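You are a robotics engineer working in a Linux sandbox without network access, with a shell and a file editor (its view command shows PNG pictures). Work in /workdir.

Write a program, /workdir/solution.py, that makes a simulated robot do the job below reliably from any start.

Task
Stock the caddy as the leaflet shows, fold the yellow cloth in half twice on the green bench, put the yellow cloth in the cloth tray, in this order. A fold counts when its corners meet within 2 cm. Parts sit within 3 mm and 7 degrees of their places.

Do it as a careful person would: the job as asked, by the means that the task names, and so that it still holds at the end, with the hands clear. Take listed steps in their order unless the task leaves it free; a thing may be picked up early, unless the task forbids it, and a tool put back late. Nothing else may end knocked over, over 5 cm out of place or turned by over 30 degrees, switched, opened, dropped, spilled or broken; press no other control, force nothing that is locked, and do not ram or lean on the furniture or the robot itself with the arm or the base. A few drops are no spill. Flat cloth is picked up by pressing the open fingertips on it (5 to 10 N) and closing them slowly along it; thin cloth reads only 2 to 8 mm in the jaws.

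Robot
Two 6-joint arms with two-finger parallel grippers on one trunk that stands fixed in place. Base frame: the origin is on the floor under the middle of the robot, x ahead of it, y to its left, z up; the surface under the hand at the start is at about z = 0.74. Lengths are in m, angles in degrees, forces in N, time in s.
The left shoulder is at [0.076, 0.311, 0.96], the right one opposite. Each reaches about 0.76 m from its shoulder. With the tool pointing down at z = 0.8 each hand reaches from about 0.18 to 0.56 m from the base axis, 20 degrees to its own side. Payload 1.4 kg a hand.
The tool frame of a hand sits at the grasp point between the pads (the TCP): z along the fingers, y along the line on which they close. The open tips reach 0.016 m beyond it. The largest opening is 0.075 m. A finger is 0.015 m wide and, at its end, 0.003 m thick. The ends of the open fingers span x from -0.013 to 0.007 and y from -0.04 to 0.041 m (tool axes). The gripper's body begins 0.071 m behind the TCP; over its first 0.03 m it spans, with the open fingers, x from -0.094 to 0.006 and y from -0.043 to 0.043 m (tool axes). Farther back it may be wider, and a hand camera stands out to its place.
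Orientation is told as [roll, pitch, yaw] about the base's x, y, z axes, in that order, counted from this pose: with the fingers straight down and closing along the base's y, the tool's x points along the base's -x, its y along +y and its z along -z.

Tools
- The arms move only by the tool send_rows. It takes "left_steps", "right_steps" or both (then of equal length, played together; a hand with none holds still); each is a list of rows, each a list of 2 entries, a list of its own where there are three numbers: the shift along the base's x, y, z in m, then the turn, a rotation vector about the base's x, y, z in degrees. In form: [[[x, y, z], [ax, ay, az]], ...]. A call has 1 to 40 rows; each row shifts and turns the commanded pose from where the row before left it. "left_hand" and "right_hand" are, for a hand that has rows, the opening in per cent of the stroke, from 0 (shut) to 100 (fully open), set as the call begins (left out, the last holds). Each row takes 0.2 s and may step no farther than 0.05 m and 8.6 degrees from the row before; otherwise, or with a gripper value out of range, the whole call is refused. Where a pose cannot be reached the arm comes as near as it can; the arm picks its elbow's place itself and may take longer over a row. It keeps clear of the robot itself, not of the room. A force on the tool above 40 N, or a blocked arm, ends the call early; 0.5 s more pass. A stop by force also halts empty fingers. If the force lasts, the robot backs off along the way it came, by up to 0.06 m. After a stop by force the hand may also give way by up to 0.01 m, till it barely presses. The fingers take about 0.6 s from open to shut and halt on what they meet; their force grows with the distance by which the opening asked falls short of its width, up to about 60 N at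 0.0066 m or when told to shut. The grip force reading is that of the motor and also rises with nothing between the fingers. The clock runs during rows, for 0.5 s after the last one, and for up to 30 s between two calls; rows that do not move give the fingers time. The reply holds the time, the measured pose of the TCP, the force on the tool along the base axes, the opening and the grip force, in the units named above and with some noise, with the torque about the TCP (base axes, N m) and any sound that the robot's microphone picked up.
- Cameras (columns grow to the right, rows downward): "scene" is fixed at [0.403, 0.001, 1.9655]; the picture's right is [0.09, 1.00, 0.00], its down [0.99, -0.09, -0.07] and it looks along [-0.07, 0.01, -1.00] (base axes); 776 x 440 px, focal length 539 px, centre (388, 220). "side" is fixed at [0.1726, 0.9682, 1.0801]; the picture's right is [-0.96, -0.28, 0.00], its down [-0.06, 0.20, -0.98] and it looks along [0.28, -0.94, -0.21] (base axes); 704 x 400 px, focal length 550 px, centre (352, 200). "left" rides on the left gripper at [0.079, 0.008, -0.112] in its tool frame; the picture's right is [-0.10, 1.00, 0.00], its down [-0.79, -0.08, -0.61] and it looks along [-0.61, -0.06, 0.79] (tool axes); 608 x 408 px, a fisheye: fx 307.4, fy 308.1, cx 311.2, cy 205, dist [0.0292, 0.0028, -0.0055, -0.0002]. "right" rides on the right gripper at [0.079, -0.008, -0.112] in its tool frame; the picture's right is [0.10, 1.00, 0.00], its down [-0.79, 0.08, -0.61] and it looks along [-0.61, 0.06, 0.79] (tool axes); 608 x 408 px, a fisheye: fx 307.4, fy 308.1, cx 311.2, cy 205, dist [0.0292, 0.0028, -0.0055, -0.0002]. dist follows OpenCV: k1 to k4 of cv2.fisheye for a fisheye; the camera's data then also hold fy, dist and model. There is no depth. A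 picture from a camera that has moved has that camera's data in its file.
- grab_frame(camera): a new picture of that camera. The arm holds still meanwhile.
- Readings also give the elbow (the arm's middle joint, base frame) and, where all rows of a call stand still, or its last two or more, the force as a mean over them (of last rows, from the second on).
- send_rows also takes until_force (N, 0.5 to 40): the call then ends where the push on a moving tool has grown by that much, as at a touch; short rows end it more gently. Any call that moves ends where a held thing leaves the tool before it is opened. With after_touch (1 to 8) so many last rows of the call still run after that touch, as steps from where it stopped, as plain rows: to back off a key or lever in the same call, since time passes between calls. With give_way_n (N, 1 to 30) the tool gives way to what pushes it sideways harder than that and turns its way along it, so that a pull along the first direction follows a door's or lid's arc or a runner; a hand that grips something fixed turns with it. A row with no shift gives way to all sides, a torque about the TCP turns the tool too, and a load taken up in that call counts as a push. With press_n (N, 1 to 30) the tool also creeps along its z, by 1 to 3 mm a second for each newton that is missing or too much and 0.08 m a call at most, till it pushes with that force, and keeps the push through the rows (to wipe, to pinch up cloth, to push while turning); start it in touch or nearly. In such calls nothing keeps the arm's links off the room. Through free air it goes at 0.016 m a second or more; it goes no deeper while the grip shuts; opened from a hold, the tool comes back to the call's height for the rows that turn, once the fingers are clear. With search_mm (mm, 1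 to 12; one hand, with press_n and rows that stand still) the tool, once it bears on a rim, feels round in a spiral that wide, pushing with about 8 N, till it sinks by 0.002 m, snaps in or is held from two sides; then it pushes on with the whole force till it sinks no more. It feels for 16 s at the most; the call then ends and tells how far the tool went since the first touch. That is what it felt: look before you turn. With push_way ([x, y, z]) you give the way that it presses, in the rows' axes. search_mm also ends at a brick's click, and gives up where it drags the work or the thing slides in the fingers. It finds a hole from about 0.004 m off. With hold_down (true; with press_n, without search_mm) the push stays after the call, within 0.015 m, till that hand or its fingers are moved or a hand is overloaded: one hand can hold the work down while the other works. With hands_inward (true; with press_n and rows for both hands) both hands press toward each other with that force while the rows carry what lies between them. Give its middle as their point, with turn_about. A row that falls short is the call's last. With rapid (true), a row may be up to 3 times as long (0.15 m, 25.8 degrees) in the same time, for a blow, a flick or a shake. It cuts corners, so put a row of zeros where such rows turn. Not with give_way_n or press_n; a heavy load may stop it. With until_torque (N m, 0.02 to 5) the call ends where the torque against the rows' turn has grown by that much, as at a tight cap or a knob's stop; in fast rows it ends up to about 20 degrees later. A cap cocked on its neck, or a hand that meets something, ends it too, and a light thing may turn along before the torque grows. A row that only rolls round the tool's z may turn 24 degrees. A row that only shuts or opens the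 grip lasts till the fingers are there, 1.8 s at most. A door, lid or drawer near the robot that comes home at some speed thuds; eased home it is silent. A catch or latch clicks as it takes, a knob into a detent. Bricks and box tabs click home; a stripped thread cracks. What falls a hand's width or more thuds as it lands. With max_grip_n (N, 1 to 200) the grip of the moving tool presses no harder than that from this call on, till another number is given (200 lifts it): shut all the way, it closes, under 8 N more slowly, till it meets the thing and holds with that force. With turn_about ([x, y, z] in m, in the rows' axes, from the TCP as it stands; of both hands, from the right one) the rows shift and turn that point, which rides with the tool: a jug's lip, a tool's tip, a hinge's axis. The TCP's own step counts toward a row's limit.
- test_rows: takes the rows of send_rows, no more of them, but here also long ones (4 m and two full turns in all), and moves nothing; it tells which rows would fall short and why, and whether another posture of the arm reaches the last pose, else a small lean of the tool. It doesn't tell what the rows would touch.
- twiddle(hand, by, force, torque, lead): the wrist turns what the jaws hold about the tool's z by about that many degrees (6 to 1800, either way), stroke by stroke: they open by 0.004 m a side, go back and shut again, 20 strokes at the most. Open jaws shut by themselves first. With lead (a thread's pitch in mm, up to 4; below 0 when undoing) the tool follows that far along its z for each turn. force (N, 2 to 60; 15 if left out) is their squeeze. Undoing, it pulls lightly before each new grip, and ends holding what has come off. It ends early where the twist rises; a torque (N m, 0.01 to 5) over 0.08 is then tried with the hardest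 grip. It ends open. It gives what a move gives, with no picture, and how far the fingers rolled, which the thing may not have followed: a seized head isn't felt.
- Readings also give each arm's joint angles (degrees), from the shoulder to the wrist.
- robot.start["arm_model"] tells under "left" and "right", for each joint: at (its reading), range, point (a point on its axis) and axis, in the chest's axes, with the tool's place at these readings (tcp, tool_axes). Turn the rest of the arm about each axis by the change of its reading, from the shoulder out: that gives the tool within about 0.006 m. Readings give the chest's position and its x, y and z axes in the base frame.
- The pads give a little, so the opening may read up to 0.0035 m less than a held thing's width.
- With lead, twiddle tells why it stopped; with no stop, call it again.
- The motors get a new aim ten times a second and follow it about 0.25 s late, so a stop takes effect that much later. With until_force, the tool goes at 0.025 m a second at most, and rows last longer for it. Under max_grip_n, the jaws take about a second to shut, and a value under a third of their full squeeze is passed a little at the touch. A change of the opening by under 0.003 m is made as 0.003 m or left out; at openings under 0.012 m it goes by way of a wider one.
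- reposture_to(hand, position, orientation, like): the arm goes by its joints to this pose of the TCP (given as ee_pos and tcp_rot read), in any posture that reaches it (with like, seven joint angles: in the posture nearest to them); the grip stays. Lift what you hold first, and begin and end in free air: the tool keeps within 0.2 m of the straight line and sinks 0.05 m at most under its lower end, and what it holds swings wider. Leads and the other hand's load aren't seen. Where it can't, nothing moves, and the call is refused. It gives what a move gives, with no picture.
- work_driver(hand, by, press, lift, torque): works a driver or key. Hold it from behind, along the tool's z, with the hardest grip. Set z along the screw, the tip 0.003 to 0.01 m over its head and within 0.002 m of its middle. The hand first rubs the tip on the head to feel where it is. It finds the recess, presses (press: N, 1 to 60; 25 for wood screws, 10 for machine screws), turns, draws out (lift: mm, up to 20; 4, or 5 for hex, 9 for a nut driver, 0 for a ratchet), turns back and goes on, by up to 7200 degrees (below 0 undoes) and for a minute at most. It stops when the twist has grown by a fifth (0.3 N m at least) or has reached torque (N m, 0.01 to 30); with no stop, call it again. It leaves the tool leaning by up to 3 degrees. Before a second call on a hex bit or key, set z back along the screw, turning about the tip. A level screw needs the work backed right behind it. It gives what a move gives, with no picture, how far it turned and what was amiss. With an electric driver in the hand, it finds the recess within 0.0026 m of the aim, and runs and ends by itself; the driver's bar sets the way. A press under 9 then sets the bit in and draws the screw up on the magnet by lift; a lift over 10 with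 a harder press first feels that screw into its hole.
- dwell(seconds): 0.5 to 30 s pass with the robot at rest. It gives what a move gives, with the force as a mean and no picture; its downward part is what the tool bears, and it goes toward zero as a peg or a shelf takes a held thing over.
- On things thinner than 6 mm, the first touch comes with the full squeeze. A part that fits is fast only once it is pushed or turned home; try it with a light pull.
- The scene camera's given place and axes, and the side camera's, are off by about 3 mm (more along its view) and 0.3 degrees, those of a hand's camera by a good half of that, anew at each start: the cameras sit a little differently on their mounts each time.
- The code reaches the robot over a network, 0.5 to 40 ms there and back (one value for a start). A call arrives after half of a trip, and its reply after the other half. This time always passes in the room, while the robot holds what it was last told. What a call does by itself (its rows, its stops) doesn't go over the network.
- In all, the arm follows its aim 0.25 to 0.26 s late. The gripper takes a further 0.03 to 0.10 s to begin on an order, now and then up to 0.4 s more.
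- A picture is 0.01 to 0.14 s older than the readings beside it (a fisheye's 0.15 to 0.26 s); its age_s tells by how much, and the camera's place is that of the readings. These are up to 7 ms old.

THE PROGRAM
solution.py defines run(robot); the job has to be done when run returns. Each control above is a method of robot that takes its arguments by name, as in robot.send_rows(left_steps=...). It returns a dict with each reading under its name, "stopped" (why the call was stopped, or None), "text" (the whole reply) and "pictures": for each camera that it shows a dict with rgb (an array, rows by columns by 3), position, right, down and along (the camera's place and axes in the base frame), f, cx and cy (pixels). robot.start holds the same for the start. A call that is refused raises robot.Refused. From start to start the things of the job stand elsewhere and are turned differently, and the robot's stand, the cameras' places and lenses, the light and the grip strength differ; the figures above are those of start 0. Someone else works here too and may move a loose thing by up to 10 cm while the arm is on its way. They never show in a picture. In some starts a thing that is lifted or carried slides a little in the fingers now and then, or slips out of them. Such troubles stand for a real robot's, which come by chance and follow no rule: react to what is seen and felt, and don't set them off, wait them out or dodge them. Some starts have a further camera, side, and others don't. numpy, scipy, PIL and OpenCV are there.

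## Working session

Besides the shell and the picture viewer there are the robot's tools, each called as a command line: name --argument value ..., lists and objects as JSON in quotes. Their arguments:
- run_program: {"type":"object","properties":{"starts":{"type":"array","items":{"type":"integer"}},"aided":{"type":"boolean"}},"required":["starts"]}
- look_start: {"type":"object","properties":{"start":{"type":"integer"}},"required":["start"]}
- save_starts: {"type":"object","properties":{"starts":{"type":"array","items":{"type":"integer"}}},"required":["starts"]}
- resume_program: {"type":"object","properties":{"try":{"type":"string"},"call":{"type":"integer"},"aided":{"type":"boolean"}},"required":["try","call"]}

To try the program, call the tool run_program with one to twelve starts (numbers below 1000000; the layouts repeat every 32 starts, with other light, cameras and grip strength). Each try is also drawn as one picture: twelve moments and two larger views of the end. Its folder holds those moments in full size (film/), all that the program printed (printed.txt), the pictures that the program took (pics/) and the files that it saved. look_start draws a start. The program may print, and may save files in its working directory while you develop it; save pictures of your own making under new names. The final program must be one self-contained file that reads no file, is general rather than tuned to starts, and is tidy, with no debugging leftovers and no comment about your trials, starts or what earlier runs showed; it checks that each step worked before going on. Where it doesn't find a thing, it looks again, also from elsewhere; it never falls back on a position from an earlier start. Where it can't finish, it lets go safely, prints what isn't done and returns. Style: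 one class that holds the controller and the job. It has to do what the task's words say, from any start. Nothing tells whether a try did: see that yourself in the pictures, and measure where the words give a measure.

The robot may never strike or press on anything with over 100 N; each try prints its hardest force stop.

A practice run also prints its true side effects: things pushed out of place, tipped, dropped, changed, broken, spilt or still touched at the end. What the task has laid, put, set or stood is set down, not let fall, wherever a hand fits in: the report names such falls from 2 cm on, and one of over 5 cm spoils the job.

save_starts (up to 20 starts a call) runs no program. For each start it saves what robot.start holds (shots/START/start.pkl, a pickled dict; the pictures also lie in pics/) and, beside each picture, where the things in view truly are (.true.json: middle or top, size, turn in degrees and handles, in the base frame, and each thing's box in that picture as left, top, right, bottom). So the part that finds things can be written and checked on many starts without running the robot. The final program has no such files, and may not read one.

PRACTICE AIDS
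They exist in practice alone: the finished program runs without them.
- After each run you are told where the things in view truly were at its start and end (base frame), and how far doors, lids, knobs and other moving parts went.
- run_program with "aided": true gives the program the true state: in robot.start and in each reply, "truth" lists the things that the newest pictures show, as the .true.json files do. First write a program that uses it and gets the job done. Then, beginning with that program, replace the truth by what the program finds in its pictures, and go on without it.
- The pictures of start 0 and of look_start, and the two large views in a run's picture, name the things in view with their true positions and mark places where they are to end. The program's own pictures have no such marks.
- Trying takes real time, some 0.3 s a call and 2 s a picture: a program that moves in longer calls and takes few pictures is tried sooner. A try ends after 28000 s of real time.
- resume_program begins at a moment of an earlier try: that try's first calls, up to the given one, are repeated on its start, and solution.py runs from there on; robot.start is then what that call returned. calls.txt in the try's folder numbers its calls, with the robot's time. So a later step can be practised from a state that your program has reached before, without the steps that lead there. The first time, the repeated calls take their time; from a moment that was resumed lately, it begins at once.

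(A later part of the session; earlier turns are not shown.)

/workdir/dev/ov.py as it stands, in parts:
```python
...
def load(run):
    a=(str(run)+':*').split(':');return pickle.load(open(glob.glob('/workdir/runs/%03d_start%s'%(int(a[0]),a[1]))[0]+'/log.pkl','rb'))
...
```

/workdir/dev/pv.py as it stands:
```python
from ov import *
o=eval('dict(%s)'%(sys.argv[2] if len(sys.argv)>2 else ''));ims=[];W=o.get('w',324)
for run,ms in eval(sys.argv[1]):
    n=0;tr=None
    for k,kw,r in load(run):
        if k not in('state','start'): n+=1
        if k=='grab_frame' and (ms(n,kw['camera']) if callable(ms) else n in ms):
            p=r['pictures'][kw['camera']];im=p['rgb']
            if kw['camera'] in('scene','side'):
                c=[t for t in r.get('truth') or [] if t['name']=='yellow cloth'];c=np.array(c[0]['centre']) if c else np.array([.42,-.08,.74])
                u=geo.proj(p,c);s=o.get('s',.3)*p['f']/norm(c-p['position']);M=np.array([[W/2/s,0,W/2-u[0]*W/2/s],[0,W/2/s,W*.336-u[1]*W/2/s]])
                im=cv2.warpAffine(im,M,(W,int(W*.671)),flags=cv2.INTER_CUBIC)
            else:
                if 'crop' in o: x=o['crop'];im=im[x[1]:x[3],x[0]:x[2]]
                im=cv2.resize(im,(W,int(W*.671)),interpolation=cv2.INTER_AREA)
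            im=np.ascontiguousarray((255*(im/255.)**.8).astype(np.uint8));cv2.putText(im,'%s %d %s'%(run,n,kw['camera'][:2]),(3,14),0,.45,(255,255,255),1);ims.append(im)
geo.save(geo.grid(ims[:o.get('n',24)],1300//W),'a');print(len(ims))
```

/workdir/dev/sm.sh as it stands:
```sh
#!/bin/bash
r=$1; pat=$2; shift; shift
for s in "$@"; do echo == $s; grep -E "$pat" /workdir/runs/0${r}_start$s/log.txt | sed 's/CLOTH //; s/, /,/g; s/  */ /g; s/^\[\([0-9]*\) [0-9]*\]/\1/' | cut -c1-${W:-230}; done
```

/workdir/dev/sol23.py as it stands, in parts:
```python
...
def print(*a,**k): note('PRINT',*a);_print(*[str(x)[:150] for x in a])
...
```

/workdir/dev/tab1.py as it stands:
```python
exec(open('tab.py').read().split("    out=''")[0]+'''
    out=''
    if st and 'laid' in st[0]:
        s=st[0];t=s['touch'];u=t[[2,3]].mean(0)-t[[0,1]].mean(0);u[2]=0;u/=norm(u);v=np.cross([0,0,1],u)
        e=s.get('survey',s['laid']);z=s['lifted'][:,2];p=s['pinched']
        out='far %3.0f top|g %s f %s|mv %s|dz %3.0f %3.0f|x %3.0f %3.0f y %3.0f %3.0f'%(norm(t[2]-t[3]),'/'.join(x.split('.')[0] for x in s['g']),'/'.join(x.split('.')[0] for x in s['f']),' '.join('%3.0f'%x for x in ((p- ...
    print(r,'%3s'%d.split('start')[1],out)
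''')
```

run_program --starts '[3,35,67,99,7,39,29,61,10,42,19,51]' --aided true

```text
start 3: the program ran to its end; ended at 264 s after 158 calls; force stops 0; side effects: none; picture: runs/035_start3/film.png
truly, at the start (base frame, m): caddy middle [0.551, 0.327, 0.757], turned 92.0 degrees; blue tissue pack middle [0.369, 0.578, 0.775], turned -3.0 degrees; red air blower middle [0.496, 0.544, 0.797], turned -48.0 degrees; dropper bottle middle [0.377, 0.332, 0.787], turned 12.0 degrees; purple inspection torch middle [0.445, 0.308, 0.775], turned 104.0 degrees; swab tube middle [0.417, 0.39, 0.779], turned 87.0 degrees; finger cot jar middle [0.325, 0.434, 0.77], turned 38.0 degrees; yellow cloth middle [0.471, 0.031, 0.742], its own corners [[0.326, 0.181, 0.741], [0.321, -0.115, 0.741], [0.617, -0.104, 0.741], [0.622, 0.163, 0.741]], 95% lying open; green bench top [0.68, 0.05, 0.74], turned 90.0 degrees; cloth tray top [0.537, -0.242, 0.744], turned 102.0 degrees; cloth tray middle [0.537, -0.242, 0.751], turned -78.0 degrees
truly, at the end (base frame, m): caddy middle [0.551, 0.327, 0.757], turned 92.0 degrees; blue tissue pack middle [0.369, 0.578, 0.775], turned -3.0 degrees; red air blower middle [0.496, 0.544, 0.797], turned -48.0 degrees; dropper bottle middle [0.377, 0.332, 0.787], turned 12.0 degrees; purple inspection torch middle [0.445, 0.308, 0.775], turned 104.0 degrees; swab tube middle [0.417, 0.39, 0.779], turned 87.0 degrees; finger cot jar middle [0.325, 0.434, 0.77], turned 38.0 degrees; yellow cloth middle [0.531, -0.229, 0.748], its own corners [[0.613, -0.289, 0.746], [0.603, -0.294, 0.749], [0.606, -0.288, 0.755], [0.616, -0.271, 0.745]], 28% lying open; green bench top [0.68, 0.05, 0.74], turned 90.0 degrees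; cloth tray top [0.532, -0.233, 0.744], turned 103.0 degrees
FOLD2 12 EVEN 12 TRAY 34 END 26

start 35: the program ran to its end; ended at 209 s after 126 calls; force stops 0; side effects: ck cloth is still touched; picture: runs/035_start35/film.png
truly, at the start (base frame, m): caddy middle [0.551, 0.327, 0.757], turned 92.0 degrees; blue tissue pack middle [0.369, 0.579, 0.775], turned -3.0 degrees; red air blower middle [0.496, 0.544, 0.797], turned -48.0 degrees; dropper bottle middle [0.377, 0.333, 0.787], turned 12.0 degrees; purple inspection torch middle [0.444, 0.308, 0.775], turned 104.0 degrees; swab tube middle [0.417, 0.39, 0.779], turned 87.0 degrees; finger cot jar middle [0.325, 0.434, 0.77], turned 38.0 degrees; yellow cloth middle [0.471, 0.031, 0.742], its own corners [[0.326, 0.182, 0.741], [0.321, -0.114, 0.741], [0.617, -0.104, 0.741], [0.622, 0.163, 0.741]], 95% lying open; green bench top [0.68, 0.05, 0.74], turned 90.0 degrees; cloth tray top [0.537, -0.241, 0.744], turned 102.0 degrees; cloth tray middle [0.537, -0.241, 0.751], turned -78.0 degrees
truly, at the end (base frame, m): caddy middle [0.551, 0.327, 0.757], turned 92.0 degrees; blue tissue pack middle [0.369, 0.579, 0.775], turned -3.0 degrees; red air blower middle [0.496, 0.544, 0.797], turned -48.0 degrees; dropper bottle middle [0.377, 0.333, 0.787], turned 12.0 degrees; purple inspection torch middle [0.444, 0.308, 0.775], turned 104.0 degrees; swab tube middle [0.417, 0.39, 0.779], turned 87.0 degrees; finger cot jar middle [0.325, 0.434, 0.77], turned 38.0 degrees; yellow cloth middle [0.461, 0.005, 0.744], its own corners [[0.532, 0.07, 0.743], [0.531, 0.077, 0.744], [0.531, 0.078, 0.746], [0.525, 0.07, 0.741]], 25% lying open; green bench top [0.68, 0.05, 0.74],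 turned 90.0 degrees; cloth tray top [0.537, -0.241, 0.744], turned 102.0 degrees; cloth tray middle [0.537, -0.241, 0.751], turned -78.0 degrees
EXC RuntimeError('stopped in row 2 (right hand): the held thing left the tool; the commanded pose is now the measured one')

start 67: the program ran to its end; ended at 213 s after 126 calls; force stops 0; side effects: ck cloth is still touched; picture: runs/035_start67/film.png
truly, at the start (base frame, m): caddy middle [0.551, 0.327, 0.757], turned 92.0 degrees; blue tissue pack middle [0.369, 0.578, 0.775], turned -3.0 degrees; red air blower middle [0.496, 0.544, 0.797], turned -48.0 degrees; dropper bottle middle [0.377, 0.332, 0.787], turned 12.0 degrees; purple inspection torch middle [0.445, 0.308, 0.775], turned 104.0 degrees; swab tube middle [0.417, 0.39, 0.779], turned 87.0 degrees; finger cot jar middle [0.325, 0.434, 0.77], turned 38.0 degrees; yellow cloth middle [0.471, 0.031, 0.742], its own corners [[0.326, 0.181, 0.741], [0.321, -0.115, 0.741], [0.617, -0.104, 0.741], [0.622, 0.163, 0.741]], 95% lying open; green bench top [0.68, 0.05, 0.74], turned 90.0 degrees; cloth tray top [0.537, -0.242, 0.744], turned 102.0 degrees; cloth tray middle [0.537, -0.242, 0.751], turned -78.0 degrees
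truly, at the end (base frame, m): caddy middle [0.551, 0.327, 0.757], turned 92.0 degrees; blue tissue pack middle [0.369, 0.578, 0.775], turned -3.0 degrees; red air blower middle [0.496, 0.544, 0.797], turned -48.0 degrees; dropper bottle middle [0.377, 0.332, 0.787], turned 12.0 degrees; purple inspection torch middle [0.445, 0.308, 0.775], turned 104.0 degrees; swab tube middle [0.417, 0.39, 0.779], turned 87.0 degrees; finger cot jar middle [0.325, 0.434, 0.77], turned 38.0 degrees; yellow cloth middle [0.46, 0.01, 0.745], its own corners [[0.53, 0.081, 0.744], [0.533, 0.073, 0.743], [0.517, 0.086, 0.746], [0.521, 0.083, 0.741]], 26% lying open; green bench top [0.68, 0.05, 0.74], turned 90.0 degrees; cloth tray top [0.537, -0.242, 0.744], turned 102.0 degrees; cloth tray middle [0.537, -0.242, 0.751], turned -78.0 degrees
EXC RuntimeError('stopped in row 2 (right hand): the held thing left the tool; the commanded pose is now the measured one')

start 99: the program ran to its end; ended at 216 s after 126 calls; force stops 0; side effects: ck cloth is still touched; picture: runs/035_start99/film.png
truly, at the start (base frame, m): caddy middle [0.551, 0.327, 0.757], turned 92.0 degrees; blue tissue pack middle [0.369, 0.578, 0.775], turned -3.0 degrees; red air blower middle [0.496, 0.544, 0.797], turned -48.0 degrees; dropper bottle middle [0.377, 0.332, 0.787], turned 12.0 degrees; purple inspection torch middle [0.445, 0.308, 0.775], turned 104.0 degrees; swab tube middle [0.417, 0.39, 0.779], turned 87.0 degrees; finger cot jar middle [0.325, 0.434, 0.77], turned 38.0 degrees; yellow cloth middle [0.471, 0.031, 0.742], its own corners [[0.326, 0.181, 0.741], [0.321, -0.115, 0.741], [0.617, -0.104, 0.741], [0.622, 0.163, 0.741]], 95% lying open; green bench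 top [0.68, 0.05, 0.74], turned 90.0 degrees; cloth tray top [0.537, -0.242, 0.744], turned 102.0 degrees; cloth tray middle [0.537, -0.242, 0.751], turned -78.0 degrees
truly, at the end (base frame, m): caddy middle [0.551, 0.327, 0.757], turned 92.0 degrees; blue tissue pack middle [0.369, 0.578, 0.775], turned -3.0 degrees; red air blower middle [0.496, 0.544, 0.797], turned -48.0 degrees; dropper bottle middle [0.377, 0.332, 0.787], turned 12.0 degrees; purple inspection torch middle [0.445, 0.308, 0.775], turned 104.0 degrees; swab tube middle [0.417, 0.39, 0.779], turned 87.0 degrees; finger cot jar middle [0.325, 0.434, 0.77], turned 38.0 degrees; yellow cloth middle [0.454, -0.023, 0.744], its own corners [[0.527, 0.046, 0.743], [0.526, 0.045, 0.745], [0.524, 0.046, 0.748], [0.518, 0.046, 0.741]], 25% lying open; green bench top [0.68, 0.05, 0.74], turned 90.0 degrees; cloth tray top [0.537, -0.242, 0.744], turned 102.0 degrees; cloth tray middle [0.537, -0.242, 0.751], turned -78.0 degrees
EXC RuntimeError('stopped in row 2 (right hand): the held thing left the tool; the commanded pose is now the measured one')

start 7: the program ran to its end; ended at 138 s after 76 calls; force stops 0; side effects: ck cloth is still touched; picture: runs/035_start7/film.png
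truly, at the start (base frame, m): caddy middle [0.574, 0.314, 0.757], turned 98.0 degrees; blue tissue pack middle [0.458, 0.481, 0.775], turned 38.0 degrees; red air blower middle [0.371, 0.548, 0.797], turned 51.0 degrees; dropper bottle middle [0.38, 0.383, 0.787], turned 57.0 degrees; purple inspection torch middle [0.302, 0.396, 0.775], turned -173.0 degrees; swab tube middle [0.286, 0.45, 0.779], turned 27.0 degrees; finger cot jar middle [0.385, 0.454, 0.77], turned -137.0 degrees; yellow cloth middle [0.488, 0.025, 0.742], its own corners [[0.329, 0.161, 0.741], [0.353, -0.134, 0.741], [0.646, -0.095, 0.741], [0.625, 0.171, 0.741]], 95% lying open; green bench top [0.63, 0.05, 0.74], turned 90.0 degrees; cloth tray top [0.421, -0.315, 0.744], turned 101.0 degrees; cloth tray middle [0.421, -0.315, 0.751], turned -79.0 degrees
truly, at the end (base frame, m): caddy middle [0.574, 0.314, 0.757], turned 98.0 degrees; blue tissue pack middle [0.458, 0.481, 0.775], turned 38.0 degrees; red air blower middle [0.371, 0.548, 0.797], turned 51.0 degrees; dropper bottle middle [0.38, 0.383, 0.787], turned 57.0 degrees; purple inspection torch middle [0.302, 0.396, 0.775], turned -173.0 degrees; swab tube middle [0.286, 0.45, 0.779], turned 27.0 degrees; finger cot jar middle [0.385, 0.454, 0.77], turned -137.0 degrees; yellow cloth middle [0.425, 0.001, 0.742], its own corners [[0.315, 0.105, 0.741], [0.574, 0.038, 0.741], [0.572, 0.036, 0.743], [0.313, 0.105, 0.743]], 48% lying open; green bench top [0.63, 0.05, 0.74], turned 90.0 degrees; cloth tray top [0.421, -0.315, 0.744], turned 101.0 degrees; cloth tray middle [0.421, -0.315, 0.751], turned -79.0 degrees; caddy leaflet middle [0.797, 0.17, 0.873], turned -82.0 degrees
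EXC RuntimeError('stopped in row 2 (left hand): the held thing left the tool; the commanded pose is now the measured one')

start 39: the program ran to its end; ended at 220 s after 127 calls; force stops 0; side effects: ck cloth is still touched; picture: runs/035_start39/film.png
truly, at the start (base frame, m): caddy middle [0.574, 0.314, 0.757], turned 98.0 degrees; blue tissue pack middle [0.458, 0.481, 0.775], turned 38.0 degrees; red air blower middle [0.371, 0.548, 0.797], turned 51.0 degrees; dropper bottle middle [0.38, 0.383, 0.787], turned 57.0 degrees; purple inspection torch middle [0.302, 0.396, 0.775], turned -173.0 degrees; swab tube middle [0.286, 0.45, 0.779], turned 27.0 degrees; finger cot jar middle [0.385, 0.454, 0.77], turned -137.0 degrees; yellow cloth middle [0.488, 0.025, 0.742], its own corners [[0.329, 0.161, 0.741], [0.353, -0.134, 0.741], [0.646, -0.095, 0.741], [0.625, 0.171, 0.741]], 95% lying open; green bench top [0.63, 0.05, 0.74], turned 90.0 degrees; cloth tray top [0.421, -0.315, 0.744], turned 101.0 degrees; cloth tray middle [0.421, -0.315, 0.751], turned -79.0 degrees
truly, at the end (base frame, m): caddy middle [0.574, 0.314, 0.757], turned 98.0 degrees; blue tissue pack middle [0.458, 0.481, 0.775], turned 38.0 degrees; red air blower middle [0.371, 0.548, 0.797], turned 51.0 degrees; dropper bottle middle [0.38, 0.383, 0.787], turned 57.0 degrees; purple inspection torch middle [0.302, 0.396, 0.775], turned -173.0 degrees; swab tube middle [0.286, 0.45, 0.779], turned 27.0 degrees; finger cot jar middle [0.385, 0.454, 0.77], turned -137.0 degrees; yellow cloth middle [0.457, -0.033, 0.745], its own corners [[0.546, 0.013, 0.743], [0.545, 0.009, 0.745], [0.536, 0.018, 0.75], [0.541, 0.014, 0.741]], 25% lying open; green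 bench top [0.63, 0.05, 0.74], turned 90.0 degrees; cloth tray top [0.421, -0.315, 0.744], turned 101.0 degrees; cloth tray middle [0.421, -0.315, 0.751], turned -79.0 degrees; caddy leaflet middle [0.797, 0.17, 0.873], turned -82.0 degrees
EXC RuntimeError('stopped in row 2 (right hand): the held thing left the tool; the commanded pose is now the measured one')

start 29: the program ran to its end; ended at 269 s after 160 calls; force stops 0; side effects: none; picture: runs/035_start29/film.png
truly, at the start (base frame, m): caddy middle [0.534, 0.373, 0.757], turned -53.0 degrees; blue tissue pack middle [0.345, 0.459, 0.775], turned 62.0 degrees; red air blower middle [0.509, 0.14, 0.797], turned 52.0 degrees; dropper bottle middle [0.343, 0.284, 0.787], turned 119.0 degrees; purple inspection torch middle [0.33, 0.197, 0.775], turned -144.0 degrees; swab tube middle [0.423, 0.214, 0.779], turned 150.0 degrees; finger cot jar middle [0.249, 0.204, 0.77], turned 116.0 degrees; yellow cloth middle [0.425, -0.063, 0.742], its own corners [[0.256, 0.06, 0.741], [0.303, -0.232, 0.741], [0.592, -0.171, 0.741], [0.551, 0.093, 0.741]], 95% lying open; green bench top [0.63, -0.05, 0.74], turned 90.0 degrees; cloth tray top [0.536, -0.376, 0.744], turned 111.0 degrees; red grating case middle [0.4, 0.91, 0.749], turned -98.0 degrees
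truly, at the end (base frame, m): caddy middle [0.534, 0.373, 0.757], turned -53.0 degrees; blue tissue pack middle [0.345, 0.459, 0.775], turned 62.0 degrees; red air blower middle [0.509, 0.14, 0.797], turned 52.0 degrees; dropper bottle middle [0.343, 0.284, 0.787], turned 119.0 degrees; purple inspection torch middle [0.33, 0.197, 0.775], turned -144.0 degrees; swab tube middle [0.423, 0.214, 0.779], turned 150.0 degrees; finger cot jar middle [0.249, 0.204, 0.77], turned 116.0 degrees; yellow cloth middle [0.522, -0.39, 0.748], its own corners [[0.591, -0.465, 0.746], [0.591, -0.468, 0.748], [0.615, -0.413, 0.748], [0.599, -0.438, 0.746]], 29% lying open; green bench top [0.63, -0.05, 0.74], turned 90.0 degrees; cloth tray top [0.54, -0.38, 0.744], turned 112.0 degrees; cloth tray middle [0.54, -0.38, 0.751], turned -68.0 degrees
FOLD2 17 EVEN 15 TRAY 62 END 60

start 61: the program ran to its end; ended at 222 s after 128 calls; force stops 0; side effects: ck cloth is still touched; picture: runs/035_start61/film.png
truly, at the start (base frame, m): caddy middle [0.534, 0.373, 0.757], turned -53.0 degrees; blue tissue pack middle [0.345, 0.459, 0.775], turned 62.0 degrees; red air blower middle [0.509, 0.14, 0.797], turned 52.0 degrees; dropper bottle middle [0.343, 0.284, 0.787], turned 119.0 degrees; purple inspection torch middle [0.33, 0.197, 0.775], turned -144.0 degrees; swab tube middle [0.423, 0.214, 0.779], turned 150.0 degrees; finger cot jar middle [0.249, 0.204, 0.77], turned 116.0 degrees; yellow cloth middle [0.425, -0.063, 0.742], its own corners [[0.256, 0.06, 0.741], [0.303, -0.232, 0.741], [0.592, -0.171, 0.741], [0.551, 0.093, 0.741]], 95% lying open; green bench top [0.63, -0.05, 0.74], turned 90.0 degrees; cloth tray top [0.536, -0.376,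 0.744], turned 111.0 degrees; cloth tray middle [0.536, -0.376, 0.751], turned -69.0 degrees
truly, at the end (base frame, m): caddy middle [0.534, 0.373, 0.757], turned -53.0 degrees; blue tissue pack middle [0.345, 0.459, 0.775], turned 62.0 degrees; red air blower middle [0.509, 0.14, 0.797], turned 52.0 degrees; dropper bottle middle [0.343, 0.284, 0.787], turned 119.0 degrees; purple inspection torch middle [0.33, 0.197, 0.775], turned -144.0 degrees; swab tube middle [0.423, 0.214, 0.779], turned 150.0 degrees; finger cot jar middle [0.249, 0.204, 0.77], turned 116.0 degrees; yellow cloth middle [0.446, -0.073, 0.745], its own corners [[0.534, -0.024, 0.744], [0.544, -0.058, 0.742], [0.536, -0.036, 0.744], [0.527, -0.026, 0.741]], 26% lying open; green bench top [0.63, -0.05, 0.74], turned 90.0 degrees; cloth tray top [0.536, -0.376, 0.744], turned 111.0 degrees; cloth tray middle [0.536, -0.376, 0.751], turned -69.0 degrees
EXC RuntimeError('stopped in row 2 (right hand): the held thing left the tool; the commanded pose is now the measured one')

start 10: the program ran to its end; ended at 298 s after 165 calls; force stops 0; side effects: none; picture: runs/035_start10/film.png
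truly, at the start (base frame, m): caddy middle [0.67, 0.238, 0.757], turned 75.0 degrees; blue tissue pack middle [0.498, 0.405, 0.775], turned -140.0 degrees; red air blower middle [0.507, 0.227, 0.797], turned 137.0 degrees; dropper bottle middle [0.409, 0.38, 0.787], turned 135.0 degrees; purple inspection torch middle [0.526, 0.155, 0.775], turned -29.0 degrees; swab tube middle [0.462, 0.164, 0.779], turned -123.0 degrees; finger cot jar middle [0.405, 0.234, 0.77], turned 8.0 degrees; yellow cloth middle [0.601, -0.083, 0.742], its own corners [[0.459, 0.07, 0.741], [0.449, -0.226, 0.741], [0.744, -0.221, 0.741], [0.754, 0.046, 0.741]], 94% lying open; green bench top [0.73, -0.05, 0.74], turned 90.0 degrees; cloth tray top [0.573, -0.418, 0.744], turned 97.0 degrees
truly, at the end (base frame, m): caddy middle [0.67, 0.238, 0.757], turned 75.0 degrees; blue tissue pack middle [0.498, 0.405, 0.775], turned -140.0 degrees; red air blower middle [0.507, 0.227, 0.797], turned 137.0 degrees; dropper bottle middle [0.409, 0.38, 0.787], turned 135.0 degrees; purple inspection torch middle [0.526, 0.155, 0.775], turned -29.0 degrees; swab tube middle [0.462, 0.164, 0.779], turned -123.0 degrees; finger cot jar middle [0.405, 0.234, 0.77], turned 8.0 degrees; yellow cloth middle [0.557, -0.409, 0.751], its own corners [[0.605, -0.474, 0.745], [0.634, -0.476, 0.758], [0.635, -0.471, 0.761], [0.627, -0.434, 0.745]], 25% lying open; green bench top [0.73, -0.05, 0.74], turned 90.0 degrees; cloth tray top [0.56, -0.408, 0.744], turned 97.0 degrees; cloth tray middle [0.56, -0.408, 0.751], turned -83.0 degrees
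FOLD2 9 EVEN 12 TRAY 43 END 45

start 42: the program ran to its end; ended at 294 s after 165 calls; force stops 0; side effects: none; picture: runs/035_start42/film.png
truly, at the start (base frame, m): caddy middle [0.67, 0.238, 0.757], turned 75.0 degrees; blue tissue pack middle [0.497, 0.405, 0.775], turned -139.0 degrees; red air blower middle [0.507, 0.227, 0.797], turned 137.0 degrees; dropper bottle middle [0.408, 0.38, 0.787], turned 135.0 degrees; purple inspection torch middle [0.526, 0.155, 0.775], turned -29.0 degrees; swab tube middle [0.462, 0.164, 0.779], turned -123.0 degrees; finger cot jar middle [0.405, 0.234, 0.77], turned 8.0 degrees; yellow cloth middle [0.601, -0.083, 0.742], its own corners [[0.459, 0.07, 0.741], [0.449, -0.225, 0.741], [0.744, -0.22, 0.741], [0.754, 0.046, 0.741]], 94% lying open; green bench top [0.73, -0.05, 0.74], turned 90.0 degrees; cloth tray top [0.573, -0.418, 0.744], turned 97.0 degrees
truly, at the end (base frame, m): caddy middle [0.67, 0.238, 0.757], turned 75.0 degrees; blue tissue pack middle [0.497, 0.405, 0.775], turned -139.0 degrees; red air blower middle [0.507, 0.227, 0.797], turned 137.0 degrees; dropper bottle middle [0.408, 0.38, 0.787], turned 135.0 degrees; purple inspection torch middle [0.526, 0.155, 0.775], turned -29.0 degrees; swab tube middle [0.462, 0.164, 0.779], turned -123.0 degrees; finger cot jar middle [0.405, 0.234, 0.77], turned 8.0 degrees; yellow cloth middle [0.553, -0.407, 0.751], its own corners [[0.623, -0.477, 0.751], [0.63, -0.474, 0.753], [0.649, -0.436, 0.745], [0.61, -0.468, 0.745]], 27% lying open; green bench top [0.73, -0.05, 0.74], turned 90.0 degrees; cloth tray top [0.571, -0.416, 0.744], turned 97.0 degrees; cloth tray middle [0.571, -0.416, 0.751], turned -83.0 degrees
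FOLD2 13 EVEN 11 TRAY 56 END 50

start 19: the program ran to its end; ended at 335 s after 201 calls; force stops 0; side effects: none; picture: runs/035_start19/film.png
truly, at the start (base frame, m): caddy middle [0.698, 0.357, 0.757], turned -88.0 degrees; blue tissue pack middle [0.523, 0.41, 0.775], turned -113.0 degrees; red air blower middle [0.421, 0.367, 0.797], turned 42.0 degrees; dropper bottle middle [0.451, 0.275, 0.787], turned -1.0 degrees; purple inspection torch middle [0.411, 0.49, 0.775], turned 164.0 degrees; swab tube middle [0.499, 0.317, 0.779], turned 59.0 degrees; finger cot jar middle [0.585, 0.281, 0.77], turned 53.0 degrees; yellow cloth middle [0.593, 0.027, 0.742], its own corners [[0.424, 0.15, 0.741], [0.471, -0.142, 0.741], [0.76, -0.081, 0.741], [0.718, 0.183, 0.741]], 95% lying open; green bench top [0.73, 0.05, 0.74], turned 90.0 degrees; cloth tray top [0.532, -0.316, 0.744], turned 75.0 degrees
truly, at the end (base frame, m): caddy middle [0.698, 0.357, 0.757], turned -88.0 degrees; blue tissue pack middle [0.523, 0.41, 0.775], turned -113.0 degrees; red air blower middle [0.421, 0.367, 0.797], turned 42.0 degrees; dropper bottle middle [0.451, 0.275, 0.787], turned -1.0 degrees; purple inspection torch middle [0.411, 0.49, 0.775], turned 164.0 degrees; swab tube middle [0.499, 0.317, 0.779], turned 59.0 degrees; finger cot jar middle [0.585, 0.281, 0.77], turned 53.0 degrees; yellow cloth middle [0.464, -0.332, 0.761], its own corners [[0.393, -0.293, 0.741], [0.384, -0.37, 0.741], [0.521, -0.381, 0.745], [0.501, -0.393, 0.745]], 27% lying open; green bench top [0.73, 0.05, 0.74], turned 90.0 degrees; cloth tray top [0.521, -0.301, 0.744], turned 74.0 degrees; cloth tray middle [0.521, -0.301, 0.751], turned -106.0 degrees
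FOLD2 64 EVEN 69 TRAY 159 END 155

start 51: the program ran to its end; ended at 298 s after 165 calls; force stops 0; side effects: none; picture: runs/035_start51/film.png
truly, at the start (base frame, m): caddy middle [0.698, 0.357, 0.757], turned -88.0 degrees; blue tissue pack middle [0.523, 0.41, 0.775], turned -113.0 degrees; red air blower middle [0.421, 0.367, 0.797], turned 42.0 degrees; dropper bottle middle [0.451, 0.275, 0.787], turned -1.0 degrees; purple inspection torch middle [0.411, 0.49, 0.775], turned 164.0 degrees; swab tube middle [0.499, 0.317, 0.779], turned 59.0 degrees; finger cot jar middle [0.585, 0.281, 0.77], turned 53.0 degrees; yellow cloth middle [0.593, 0.027, 0.742], its own corners [[0.424, 0.15, 0.741], [0.471, -0.142, 0.741], [0.76, -0.081, 0.741], [0.718, 0.183, 0.741]], 95% lying open; green bench top [0.73, 0.05, 0.74], turned 90.0 degrees; cloth tray top [0.532, -0.316, 0.744], turned 75.0 degrees; cloth tray middle [0.532, -0.316, 0.751], turned -105.0 degrees
truly, at the end (base frame, m): caddy middle [0.698, 0.357, 0.757], turned -88.0 degrees; blue tissue pack middle [0.523, 0.41, 0.775], turned -113.0 degrees; red air blower middle [0.421, 0.367, 0.797], turned 42.0 degrees; dropper bottle middle [0.451, 0.275, 0.787], turned -1.0 degrees; purple inspection torch middle [0.411, 0.49, 0.775], turned 164.0 degrees; swab tube middle [0.499, 0.317, 0.779], turned 59.0 degrees; finger cot jar middle [0.585, 0.281, 0.77], turned 53.0 degrees; yellow cloth middle [0.514, -0.291, 0.751], its own corners [[0.551, -0.375, 0.745], [0.553, -0.386, 0.746], [0.564, -0.381, 0.745], [0.555, -0.367, 0.745]], 26% lying open; green bench top [0.73, 0.05, 0.74], turned 90.0 degrees; cloth tray top [0.527, -0.295, 0.744], turned 74.0 degrees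; cloth tray middle [0.527, -0.295, 0.751], turned -106.0 degrees
FOLD2 28 EVEN 25 TRAY 20 END 19
```

```bash
cd /workdir/dev; python tab1.py 35; python tab.py 35; for s in 3 35 67 99 7 39 29 61 10 42 19 51; do echo -n "$s: "; grep -E "^  S (FOLD2|EVEN|TRAY|END)" ../runs/035_start$s/log.txt | sed 's/\[\[.*\]\]//;s/  S //;s/top 0\.//' | tr '\n' ';'; grep -E "PINCH [0-9]" ../runs/035_start$s/log.txt | cut -d' ' -f4- | tr '\n' ';'; echo; done;  W=150 ./sm.sh 35 "RELIEF|CENTRE|PINCH l" 7 61 19 51
```

```text
35   3 far 274 top|g 14/2/14/2 f 64/0/0|mv  14 -17  26  -5|dz   8   9|x   2   1 y  -1   0
35   7 far 284 top|g 15/2/15/2 f 64/0/0|mv  15 -16  11 -20|dz   6   5|x  -0   2 y  -1  -0
35  10 far 296 top|g 15/2/16/2 f 99/0/0|mv  11 -18   9 -19|dz   7   7|x   1   3 y  -0  -0
35  19 far 297 top|g 12/2/11/2 f 94/0/1|mv  15 -16  10 -20|dz   8   8|x   4   4 y  -3  -3
35  29 far 283 top|g 11/2/13/2 f 63/1/2|mv  16 -16   9 -23|dz   6   8|x   0   4 y   0  -1
35  35 far 277 top|g 14/2/15/2 f 63/1/1|mv  12 -21  21 -12|dz   8   7|x   5   2 y  -2  -3
35  39 far 274 top|g 14/2/15/2 f 65/0/0|mv  13 -18  16 -15|dz   7   9|x   0   3 y   1   1
35  42 far 296 top|g 14/2/15/2 f 96/0/1|mv  15 -15  11 -19|dz   5   7|x  -1   3 y   0  -0
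35  51 far 297 top|g 11/2/12/2 f 96/0/0|mv  15 -14  12 -16|dz   9   7|x   3   2 y  -2  -3
35  61 far 278 top|g 12/2/12/2 f 65/0/0|mv  14 -16  11 -20|dz   8   8|x   2   4 y  -2  -2
35  67 far 274 top|g 8/2/4/1 f 64/1/1|mv  14 -21  19 -15|dz   7   7|x   0   1 y  -1  -3
35  99 far 272 top|g 11/2/11/2 f 65/3/1|mv  19 -17  21 -12|dz   4   6|x  -3   0 y  -0  -1
35   3 F1  -1  -2   1  -1|g 18/3/19/2 f 143/0/0|z  -0   2   4  -6|x  -6   0   4   2|y   3   3  -5  -1| 13 {}
35   7  {lift:(0.008,0.01),even:0.024,deep:0.02}
35  10 F1   0  -2  -1  -3|g 19/3/19/2 f 180/0/0|z   3   3  -2  -3|x  -6   3   2   2|y  -1  -1   2  -1|  9 {}
35  19 F1  -4  -4  -4  -3|g 13/2/13/2 f 176/0/1|z   4  14  14 -33|x  -2  11  16 -25|y  -7 -18  -9  35| 64 {tent:(0,0),vee:0.018,deep:0.032}
35  29 F1  -1  -0   0  -4|g 12/3/14/4 f 147/0/0|z   0   4   2  -8|x -10   5   7  -1|y   3  -2  -1  -0| 18 {tent:(0,0),vee:0.018,deep:0.032}
35  35 F1  -2  -4  -2  -0|g 18/3/19/2 f 140/0/0|z   9   7  -4 -12|x  -5   3   1   1|y  -5  -4   4   5| 13 {lift:(0.008,0.01),even:0.024,deep:0.02}
35  39 F1   1   0   1  -3|g 18/3/19/3 f 147/0/2|z   4   4  -3  -4|x  -5   1   1   3|y   3   4  -3  -4| 11 {}
35  42 F1   1   1   0  -2|g 18/2/19/3 f 177/0/0|z   0   4   4  -8|x  -7   4   5  -2|y   1  -1  -1   2| 13 {lift:(0.008,0.01),even:0.024,deep:0.02}
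35  51 F1  -3  -3  -3  -2|g 15/2/15/2 f 176/0/0|z   1  -3   7  -5|x -11 -10  13   8|y   5   5 -10   0| 29 {w:(0.04,0.04),tent:(0.012,0.016),lift:(0.004,0.006),even:0.02}
35  61 F1  -3  -2  -2  -4|g 14/2/14/1 f 150/0/0|z   2   0   4  -6|x  -9  -3  13  -2|y  10  10 -20  -1| 38 {w:(0.04,0.04),tent:(0.012,0.016),lift:(0.004,0.006),even:0.02}
35  67 F1  -1  -0   0   0|g 14/2/12/1 f 143/1/1|z   3   4   5 -11|x  -5   3   7  -6|y   3   2  -6   1| 16 {tent:(0,0),vee:0.018,deep:0.032}
35  99 F1   2   3   0   0|g 16/2/16/4 f 147/0/0|z  -4   6   2  -4|x  -7   4   3  -0|y   1  -1  -1   1| 12 {w:(0.04,0.04),tent:(0.012,0.016),lift:(0.004,0.006),even:0.02}
3: FOLD2  13 756;EVEN  12 756;TRAY  34 763;END  27 761;12.0 6.7;
35: FOLD2  13 761;EVEN  11 76;
67: FOLD2  16 765;EVEN  15 765;
99: FOLD2  12 76;EVEN  9 757;
7: 
39: FOLD2  11 763;EVEN  14 763;
29: FOLD2  18 76;EVEN  15 761;TRAY  63 767;END  60 766;12.8 8.4;
61: FOLD2  38 767;EVEN  36 766;
10: FOLD2  9 758;EVEN  12 758;TRAY  44 766;END  46 766;12.3 3.5;
42: FOLD2  13 761;EVEN  11 76;TRAY  57 774;END  50 775;12.6 3.1;
19: FOLD2  64 765;EVEN  69 765;TRAY  159 798;END  155 798;11.6 2.0;12.8 1.9;12.1 2.2;
51: FOLD2  29 772;EVEN  26 772;TRAY  20 77;END  19 771;12.2 2.7;
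== 7
30 CENTRE left [-150.5 148.8] off -0.8 roll -0.26
31 CENTRE right [-150.6 149.1] off -0.7 roll 0.63
34 RELIEF ['1.4','0.3'] ['4.5','4.4'] 15.0 [-1.2 -0.2 -1.9] 14.7 [-0.8 1. -2.5]
36 PINCH left soft 15.2 firm 2.1 [-1. -0.2 0. ] right soft 15.0 firm 2.5 [2. 0.6 0.1]
37 CENTRE left [-129.8 128.5] off -0.7 roll -0.31
38 CENTRE right [-134.6 124.2] off -5.2 roll 1.56
72 CENTRE left [-156.8 157.9] off 0.6 roll -0.35
73 CENTRE right [-153.3 157.7] off 2.2 roll 0.07
== 61
30 CENTRE left [-148.2 149. ] off 0.4 roll -0.50
31 CENTRE right [-145.8 147.1] off 0.7 roll 0.23
34 RELIEF ['0.0','1.9'] ['2.6','3.8'] 12.2 [-0.2 0.6 -1.1] 12.2 [ 1.7 1.2 -0.8]
36 PINCH left soft 12.2 firm 2.2 [ 0.8 -0.7 0.4] right soft 12.2 firm 2.2 [1.7 1.1 0.2]
37 CENTRE left [-130.4 135.9] off 2.7 roll -0.64
38 CENTRE right [-131.3 130.6] off -0.3 roll 0.51
73 CENTRE left [-159.2 156.7] off -1.2 roll -0.15
74 CENTRE right [-156. 153.3] off -1.4 roll 0.12
77 RELIEF ['0.3','2.6'] ['7.7','5.5'] 16.9 [ 3.8 -1.6 -0.3] 14.4 [ 0. -0.3 -1.9]
79 PINCH left soft 14.0 firm 2.5 [-0.2 -0.5 0.3] right soft 14.8 firm 1.8 [-0.7 0.4 0.6]
80 CENTRE left [-130.2 141.4] off 5.6 roll -0.71
81 CENTRE right [-135.8 138.9] off 1.5 roll -0.10
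== 19
37 CENTRE left [-153.8 146.3] off -3.8 roll 0.19
38 CENTRE right [-141.9 152.1] off 5.1 roll -0.48
41 RELIEF ['-1.6','2.3'] ['2.2','4.2'] 2.6 [-0.2 -0.3 0.2] 2.4 [ 0. 0.4 -1.6]
43 PINCH left soft 12.1 firm 2.6 [0. 0.4 0. ] right soft 11.2 firm 2.4 [ 0.2 -0.4 -1.3]
44 CENTRE left [-130.4 134.6] off 2.1 roll -0.59
45 CENTRE right [-132. 132.] off 0.0 roll 0.30
79 CENTRE left [-161.2 154.6] off -3.3 roll 0.11
80 CENTRE right [-155.8 161.4] off 2.8 roll 0.07
83 RELIEF ['-0.2','4.6'] ['9.5','8.3'] 2.9 [-2.4 1.4 -1. ] 3.2 [ 1.8 0.6 -1.5]
85 PINCH left soft 13.6 firm 2.9 [-1.5 0.7 -0.6] right soft 13.8 firm 2.4 [ 1.4 1. -1. ]
86 CENTRE left [-127. 124.9] off -1.1 roll 0.01
87 CENTRE right [-133. 128.] off -2.5 roll -0.08
== 51
37 CENTRE left [-151. 142.5] off -4.3 roll 0.04
38 CENTRE right [-145.3 146.8] off 0.7 roll 0.03
41 RELIEF ['0.3','2.5'] ['3.8','4.3'] 11.5 [-1.4 0.6 -0.4] 11.8 [-0.8 -0.5 0.1]
43 PINCH left soft 11.8 firm 2.3 [-1.2 1.1 -0.7] right soft 12.0 firm 2.5 [4.1 0.5 0. ]
44 CENTRE left [-131.4 125.2] off -3.1 roll 0.04
45 CENTRE right [-131.9 132.1] off 0.1 roll 0.10
79 CENTRE left [-154.1 151. ] off -1.6 roll 0.03
80 CENTRE right [-149.2 151.2] off 1.0 roll 0.01
83 RELIEF ['1.5','4.6'] ['7.5','7.4'] 15.3 [-1.9 0.2 0.2] 15.1 [ 0.2 0.9 -0.1]
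85 PINCH left soft 15.5 firm 2.5 [-0.6 0.2 0.1] right soft 15.5 firm 2.5 [2.8 1.4 0. ]
86 CENTRE left [-135.5 132.6] off -1.4 roll 0.13
87 CENTRE right [-132.7 134.9] off 1.1 roll -0.13
```

```bash
cd /workdir/dev; for s in 3 29 10 42 51; do echo == $s; sed -n '/S EVEN/,/S TRAY/p' ../runs/035_start$s/log.txt | grep -E "^  S|TEXT|PLAN3|PINCH|CLOTH (pinched|lifted|laid)" | sed 's/, /,/g' | cut -c1-150; done; python - <<'F'
from ov import *
for run in ('35:3','35:29','35:10','35:42'):
    n=0;o=[]
    for k,kw,r in load(run):
        if k not in('state','start'): n+=1
        if k=='grab_frame' and n>110: o.append('%d%s'%(n,kw['camera'][0]))
    print(o)
F
```

```text
== 3
  S EVEN [[-2,1,-2],[3,2,0],[1,1,7],[-2,-4,-4]] 12 top 0.756
[112 194] PLAN3 2.6 (3,0,2.1,2,12,40,60,-74,0.3)
  S touch [[-2,1,-2],[3,2,0],[1,1,7],[-2,-4,-4]] 12 top 0.756
[127 212] PINCH 12.0 6.7
[128 212] CLOTH pinched [[543,72,742],[544,66,745],[542,69,751],[537,72,741]] r [403,-3,748] roll -9.4 d [-130,-132,-131,-124] top 0.762
  S pinched [[-2,1,-3],[3,3,0],[1,1,6],[-2,-5,-4]] 12 top 0.762
[131 216] CLOTH lifted [[418,96,796],[428,88,792],[437,86,798],[400,94,799]] top 0.942
  S lifted [[-5,2,0],[7,3,-4],[15,8,2],[-17,-12,3]] 38 top 0.942
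[134 229] CLOTH laid [[616,-297,745],[607,-302,748],[609,-297,755],[629,-276,746]] top 0.768
  S laid [[0,4,-4],[10,8,0],[7,3,6],[-16,-15,-2]] 34 top 0.768
  S TRAY [[0,5,-3],[10,7,0],[6,3,6],[-16,-15,-2]] 34 top 0.763
== 29
  S EVEN [[0,5,-3],[-2,4,-1],[2,-1,8],[0,-8,-5]] 15 top 0.761
[114 202] PLAN3 2.8 (3,0,2.3,2,24,40,60,-48,0.2)
  S touch [[0,5,-2],[-2,4,0],[2,-1,8],[0,-8,-4]] 14 top 0.76
[129 220] PINCH 12.8 8.4
[130 220] CLOTH pinched [[540,-29,743],[541,-27,745],[533,-27,752],[529,-23,741]] r [386,-66,744] roll -8.8 d [-127,-127,-121,-114] top 0.764
  S pinched [[1,5,-2],[-1,5,0],[1,-2,7],[-1,-8,-4]] 13 top 0.764
[133 224] CLOTH lifted [[409,-13,776],[426,-11,777],[416,8,822],[391,-6,788]] top 0.951
  S lifted [[5,-6,-15],[14,8,-14],[-7,13,31],[-12,-15,-3]] 51 top 0.951
[136 237] CLOTH laid [[597,-465,747],[597,-466,751],[618,-408,752],[604,-436,745]] top 0.771
  S laid [[11,20,-2],[11,21,2],[-20,-33,3],[-1,-8,-4]] 62 top 0.771
  S TRAY [[11,20,-2],[11,21,2],[-21,-33,3],[-1,-7,-4]] 63 top 0.767
== 10
  S EVEN [[2,3,0],[-3,3,2],[-1,2,4],[1,-7,-4]] 12 top 0.758
[119 232] PLAN3 3.5 (3,0,2.9,2,24,40,60,-77,0.4)
  S touch [[2,3,0],[-3,3,2],[-1,2,4],[1,-7,-4]] 12 top 0.758
[134 250] PINCH 12.3 3.5
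[135 250] CLOTH pinched [[524,25,744],[523,29,746],[523,27,748],[514,27,741]] r [391,-48,745] roll -9.0 d [-121,-120,-121,-111] top 0.761
  S pinched [[2,3,-1],[-2,2,1],[0,2,3],[1,-7,-4]] 11 top 0.761
[138 253] CLOTH lifted [[360,5,793],[371,25,799],[372,24,806],[348,6,800]] top 0.947
  S lifted [[-2,-10,-6],[7,11,0],[8,10,6],[-14,-10,0]] 31 top 0.947
[141 267] CLOTH laid [[616,-480,745],[648,-480,749],[650,-476,761],[638,-442,745]] top 0.767
  S laid [[23,8,-5],[-9,12,-1],[-11,8,11],[-4,-27,-5]] 44 top 0.767
  S TRAY [[22,8,-3],[-9,12,-3],[-10,8,8],[-3,-28,-3]] 44 top 0.766
== 42
  S EVEN [[2,3,-1],[2,4,1],[-3,-1,2],[0,-6,-3]] 11 top 0.76
[119 228] PLAN3 3.3 (3,0,2.3,2,24,40,60,-78,0.4)
  S touch [[1,3,-1],[2,3,1],[-3,-1,2],[0,-6,-3]] 10 top 0.762
[134 246] PINCH 12.6 3.1
[135 246] CLOTH pinched [[517,17,744],[517,17,746],[500,34,746],[508,20,741]] r [382,-51,748] roll -9.6 d [-125,-125,-107,-115] top 0.772
  S pinched [[5,7,0],[5,7,2],[-11,-11,2],[2,-2,-3]] 24 top 0.772
[138 250] CLOTH lifted [[379,-9,780],[396,9,783],[377,12,822],[355,-23,785]] top 0.944
  S lifted [[4,-6,-12],[16,16,-10],[-3,14,30],[-17,-25,-8]] 55 top 0.944
[141 263] CLOTH laid [[640,-486,747],[647,-483,748],[670,-439,745],[627,-475,745]] top 0.775
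  S laid [[9,14,1],[1,12,2],[-29,-27,-1],[19,1,-1]] 56 top 0.775
  S TRAY [[9,14,1],[1,12,2],[-29,-28,-1],[19,1,-1]] 57 top 0.774
== 51
  S EVEN [[-3,-12,1],[6,12,-1],[-3,10,2],[-1,-10,-1]] 26 top 0.772
[119 233] PLAN3 3.0 (2,0,2.1,2,24,40,60,-93,0.3)
  S touch [[-3,-11,1],[6,12,-1],[-3,10,2],[-1,-11,-1]] 25 top 0.772
[134 251] PINCH 12.2 2.7
[135 251] CLOTH pinched [[518,5,743],[539,-10,741],[537,0,742],[518,3,741]] r [395,-49,747] roll -8.7 d [-102,-126,-121,-102] top 0.771
  S pinched [[-3,-11,1],[7,13,-1],[-2,9,0],[-1,-10,-1]] 26 top 0.771
[138 255] CLOTH lifted [[408,21,816],[420,25,809],[423,28,821],[396,14,812]] top 0.957
  S lifted [[-2,-3,2],[5,7,-6],[5,12,6],[-7,-16,-2]] 32 top 0.957
[141 266] CLOTH laid [[563,-390,745],[567,-400,747],[578,-391,748],[570,-381,745]] top 0.771
  S laid [[6,1,-1],[0,10,1],[-8,-2,2],[2,-9,-1]] 19 top 0.771
  S TRAY [[7,1,-1],[1,11,1],[-9,-1,1],[2,-10,-1]] 20 top 0.77
['112s', '115r', '117r', '119r', '121r', '128r', '131r', '134r', '139s', '142r', '144r', '146r', '148r', '153r', '158s']
['114s', '117r', '119r', '121r', '123r', '130r', '133r', '136r', '141s', '144r', '146r', '148r', '150r', '155r', '160s']
['114r', '119s', '122r', '124r', '126r', '128r', '135r', '138r', '141r', '146s', '149r', '151r', '153r', '155r', '160r', '165s']
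['114r', '119s', '122r', '124r', '126r', '128r', '135r', '138r', '141r', '146s', '149r', '151r', '153r', '155r', '160r', '165s']
```

```bash
cd /workdir/dev; python pv.py "[('35:3',[128,131,134,139]),('35:29',[130,133,136,141]),('35:10',[135,138,141,146]),('35:42',[135,138,141,146])]" "w=324,s=.16"
```

```text
16
```

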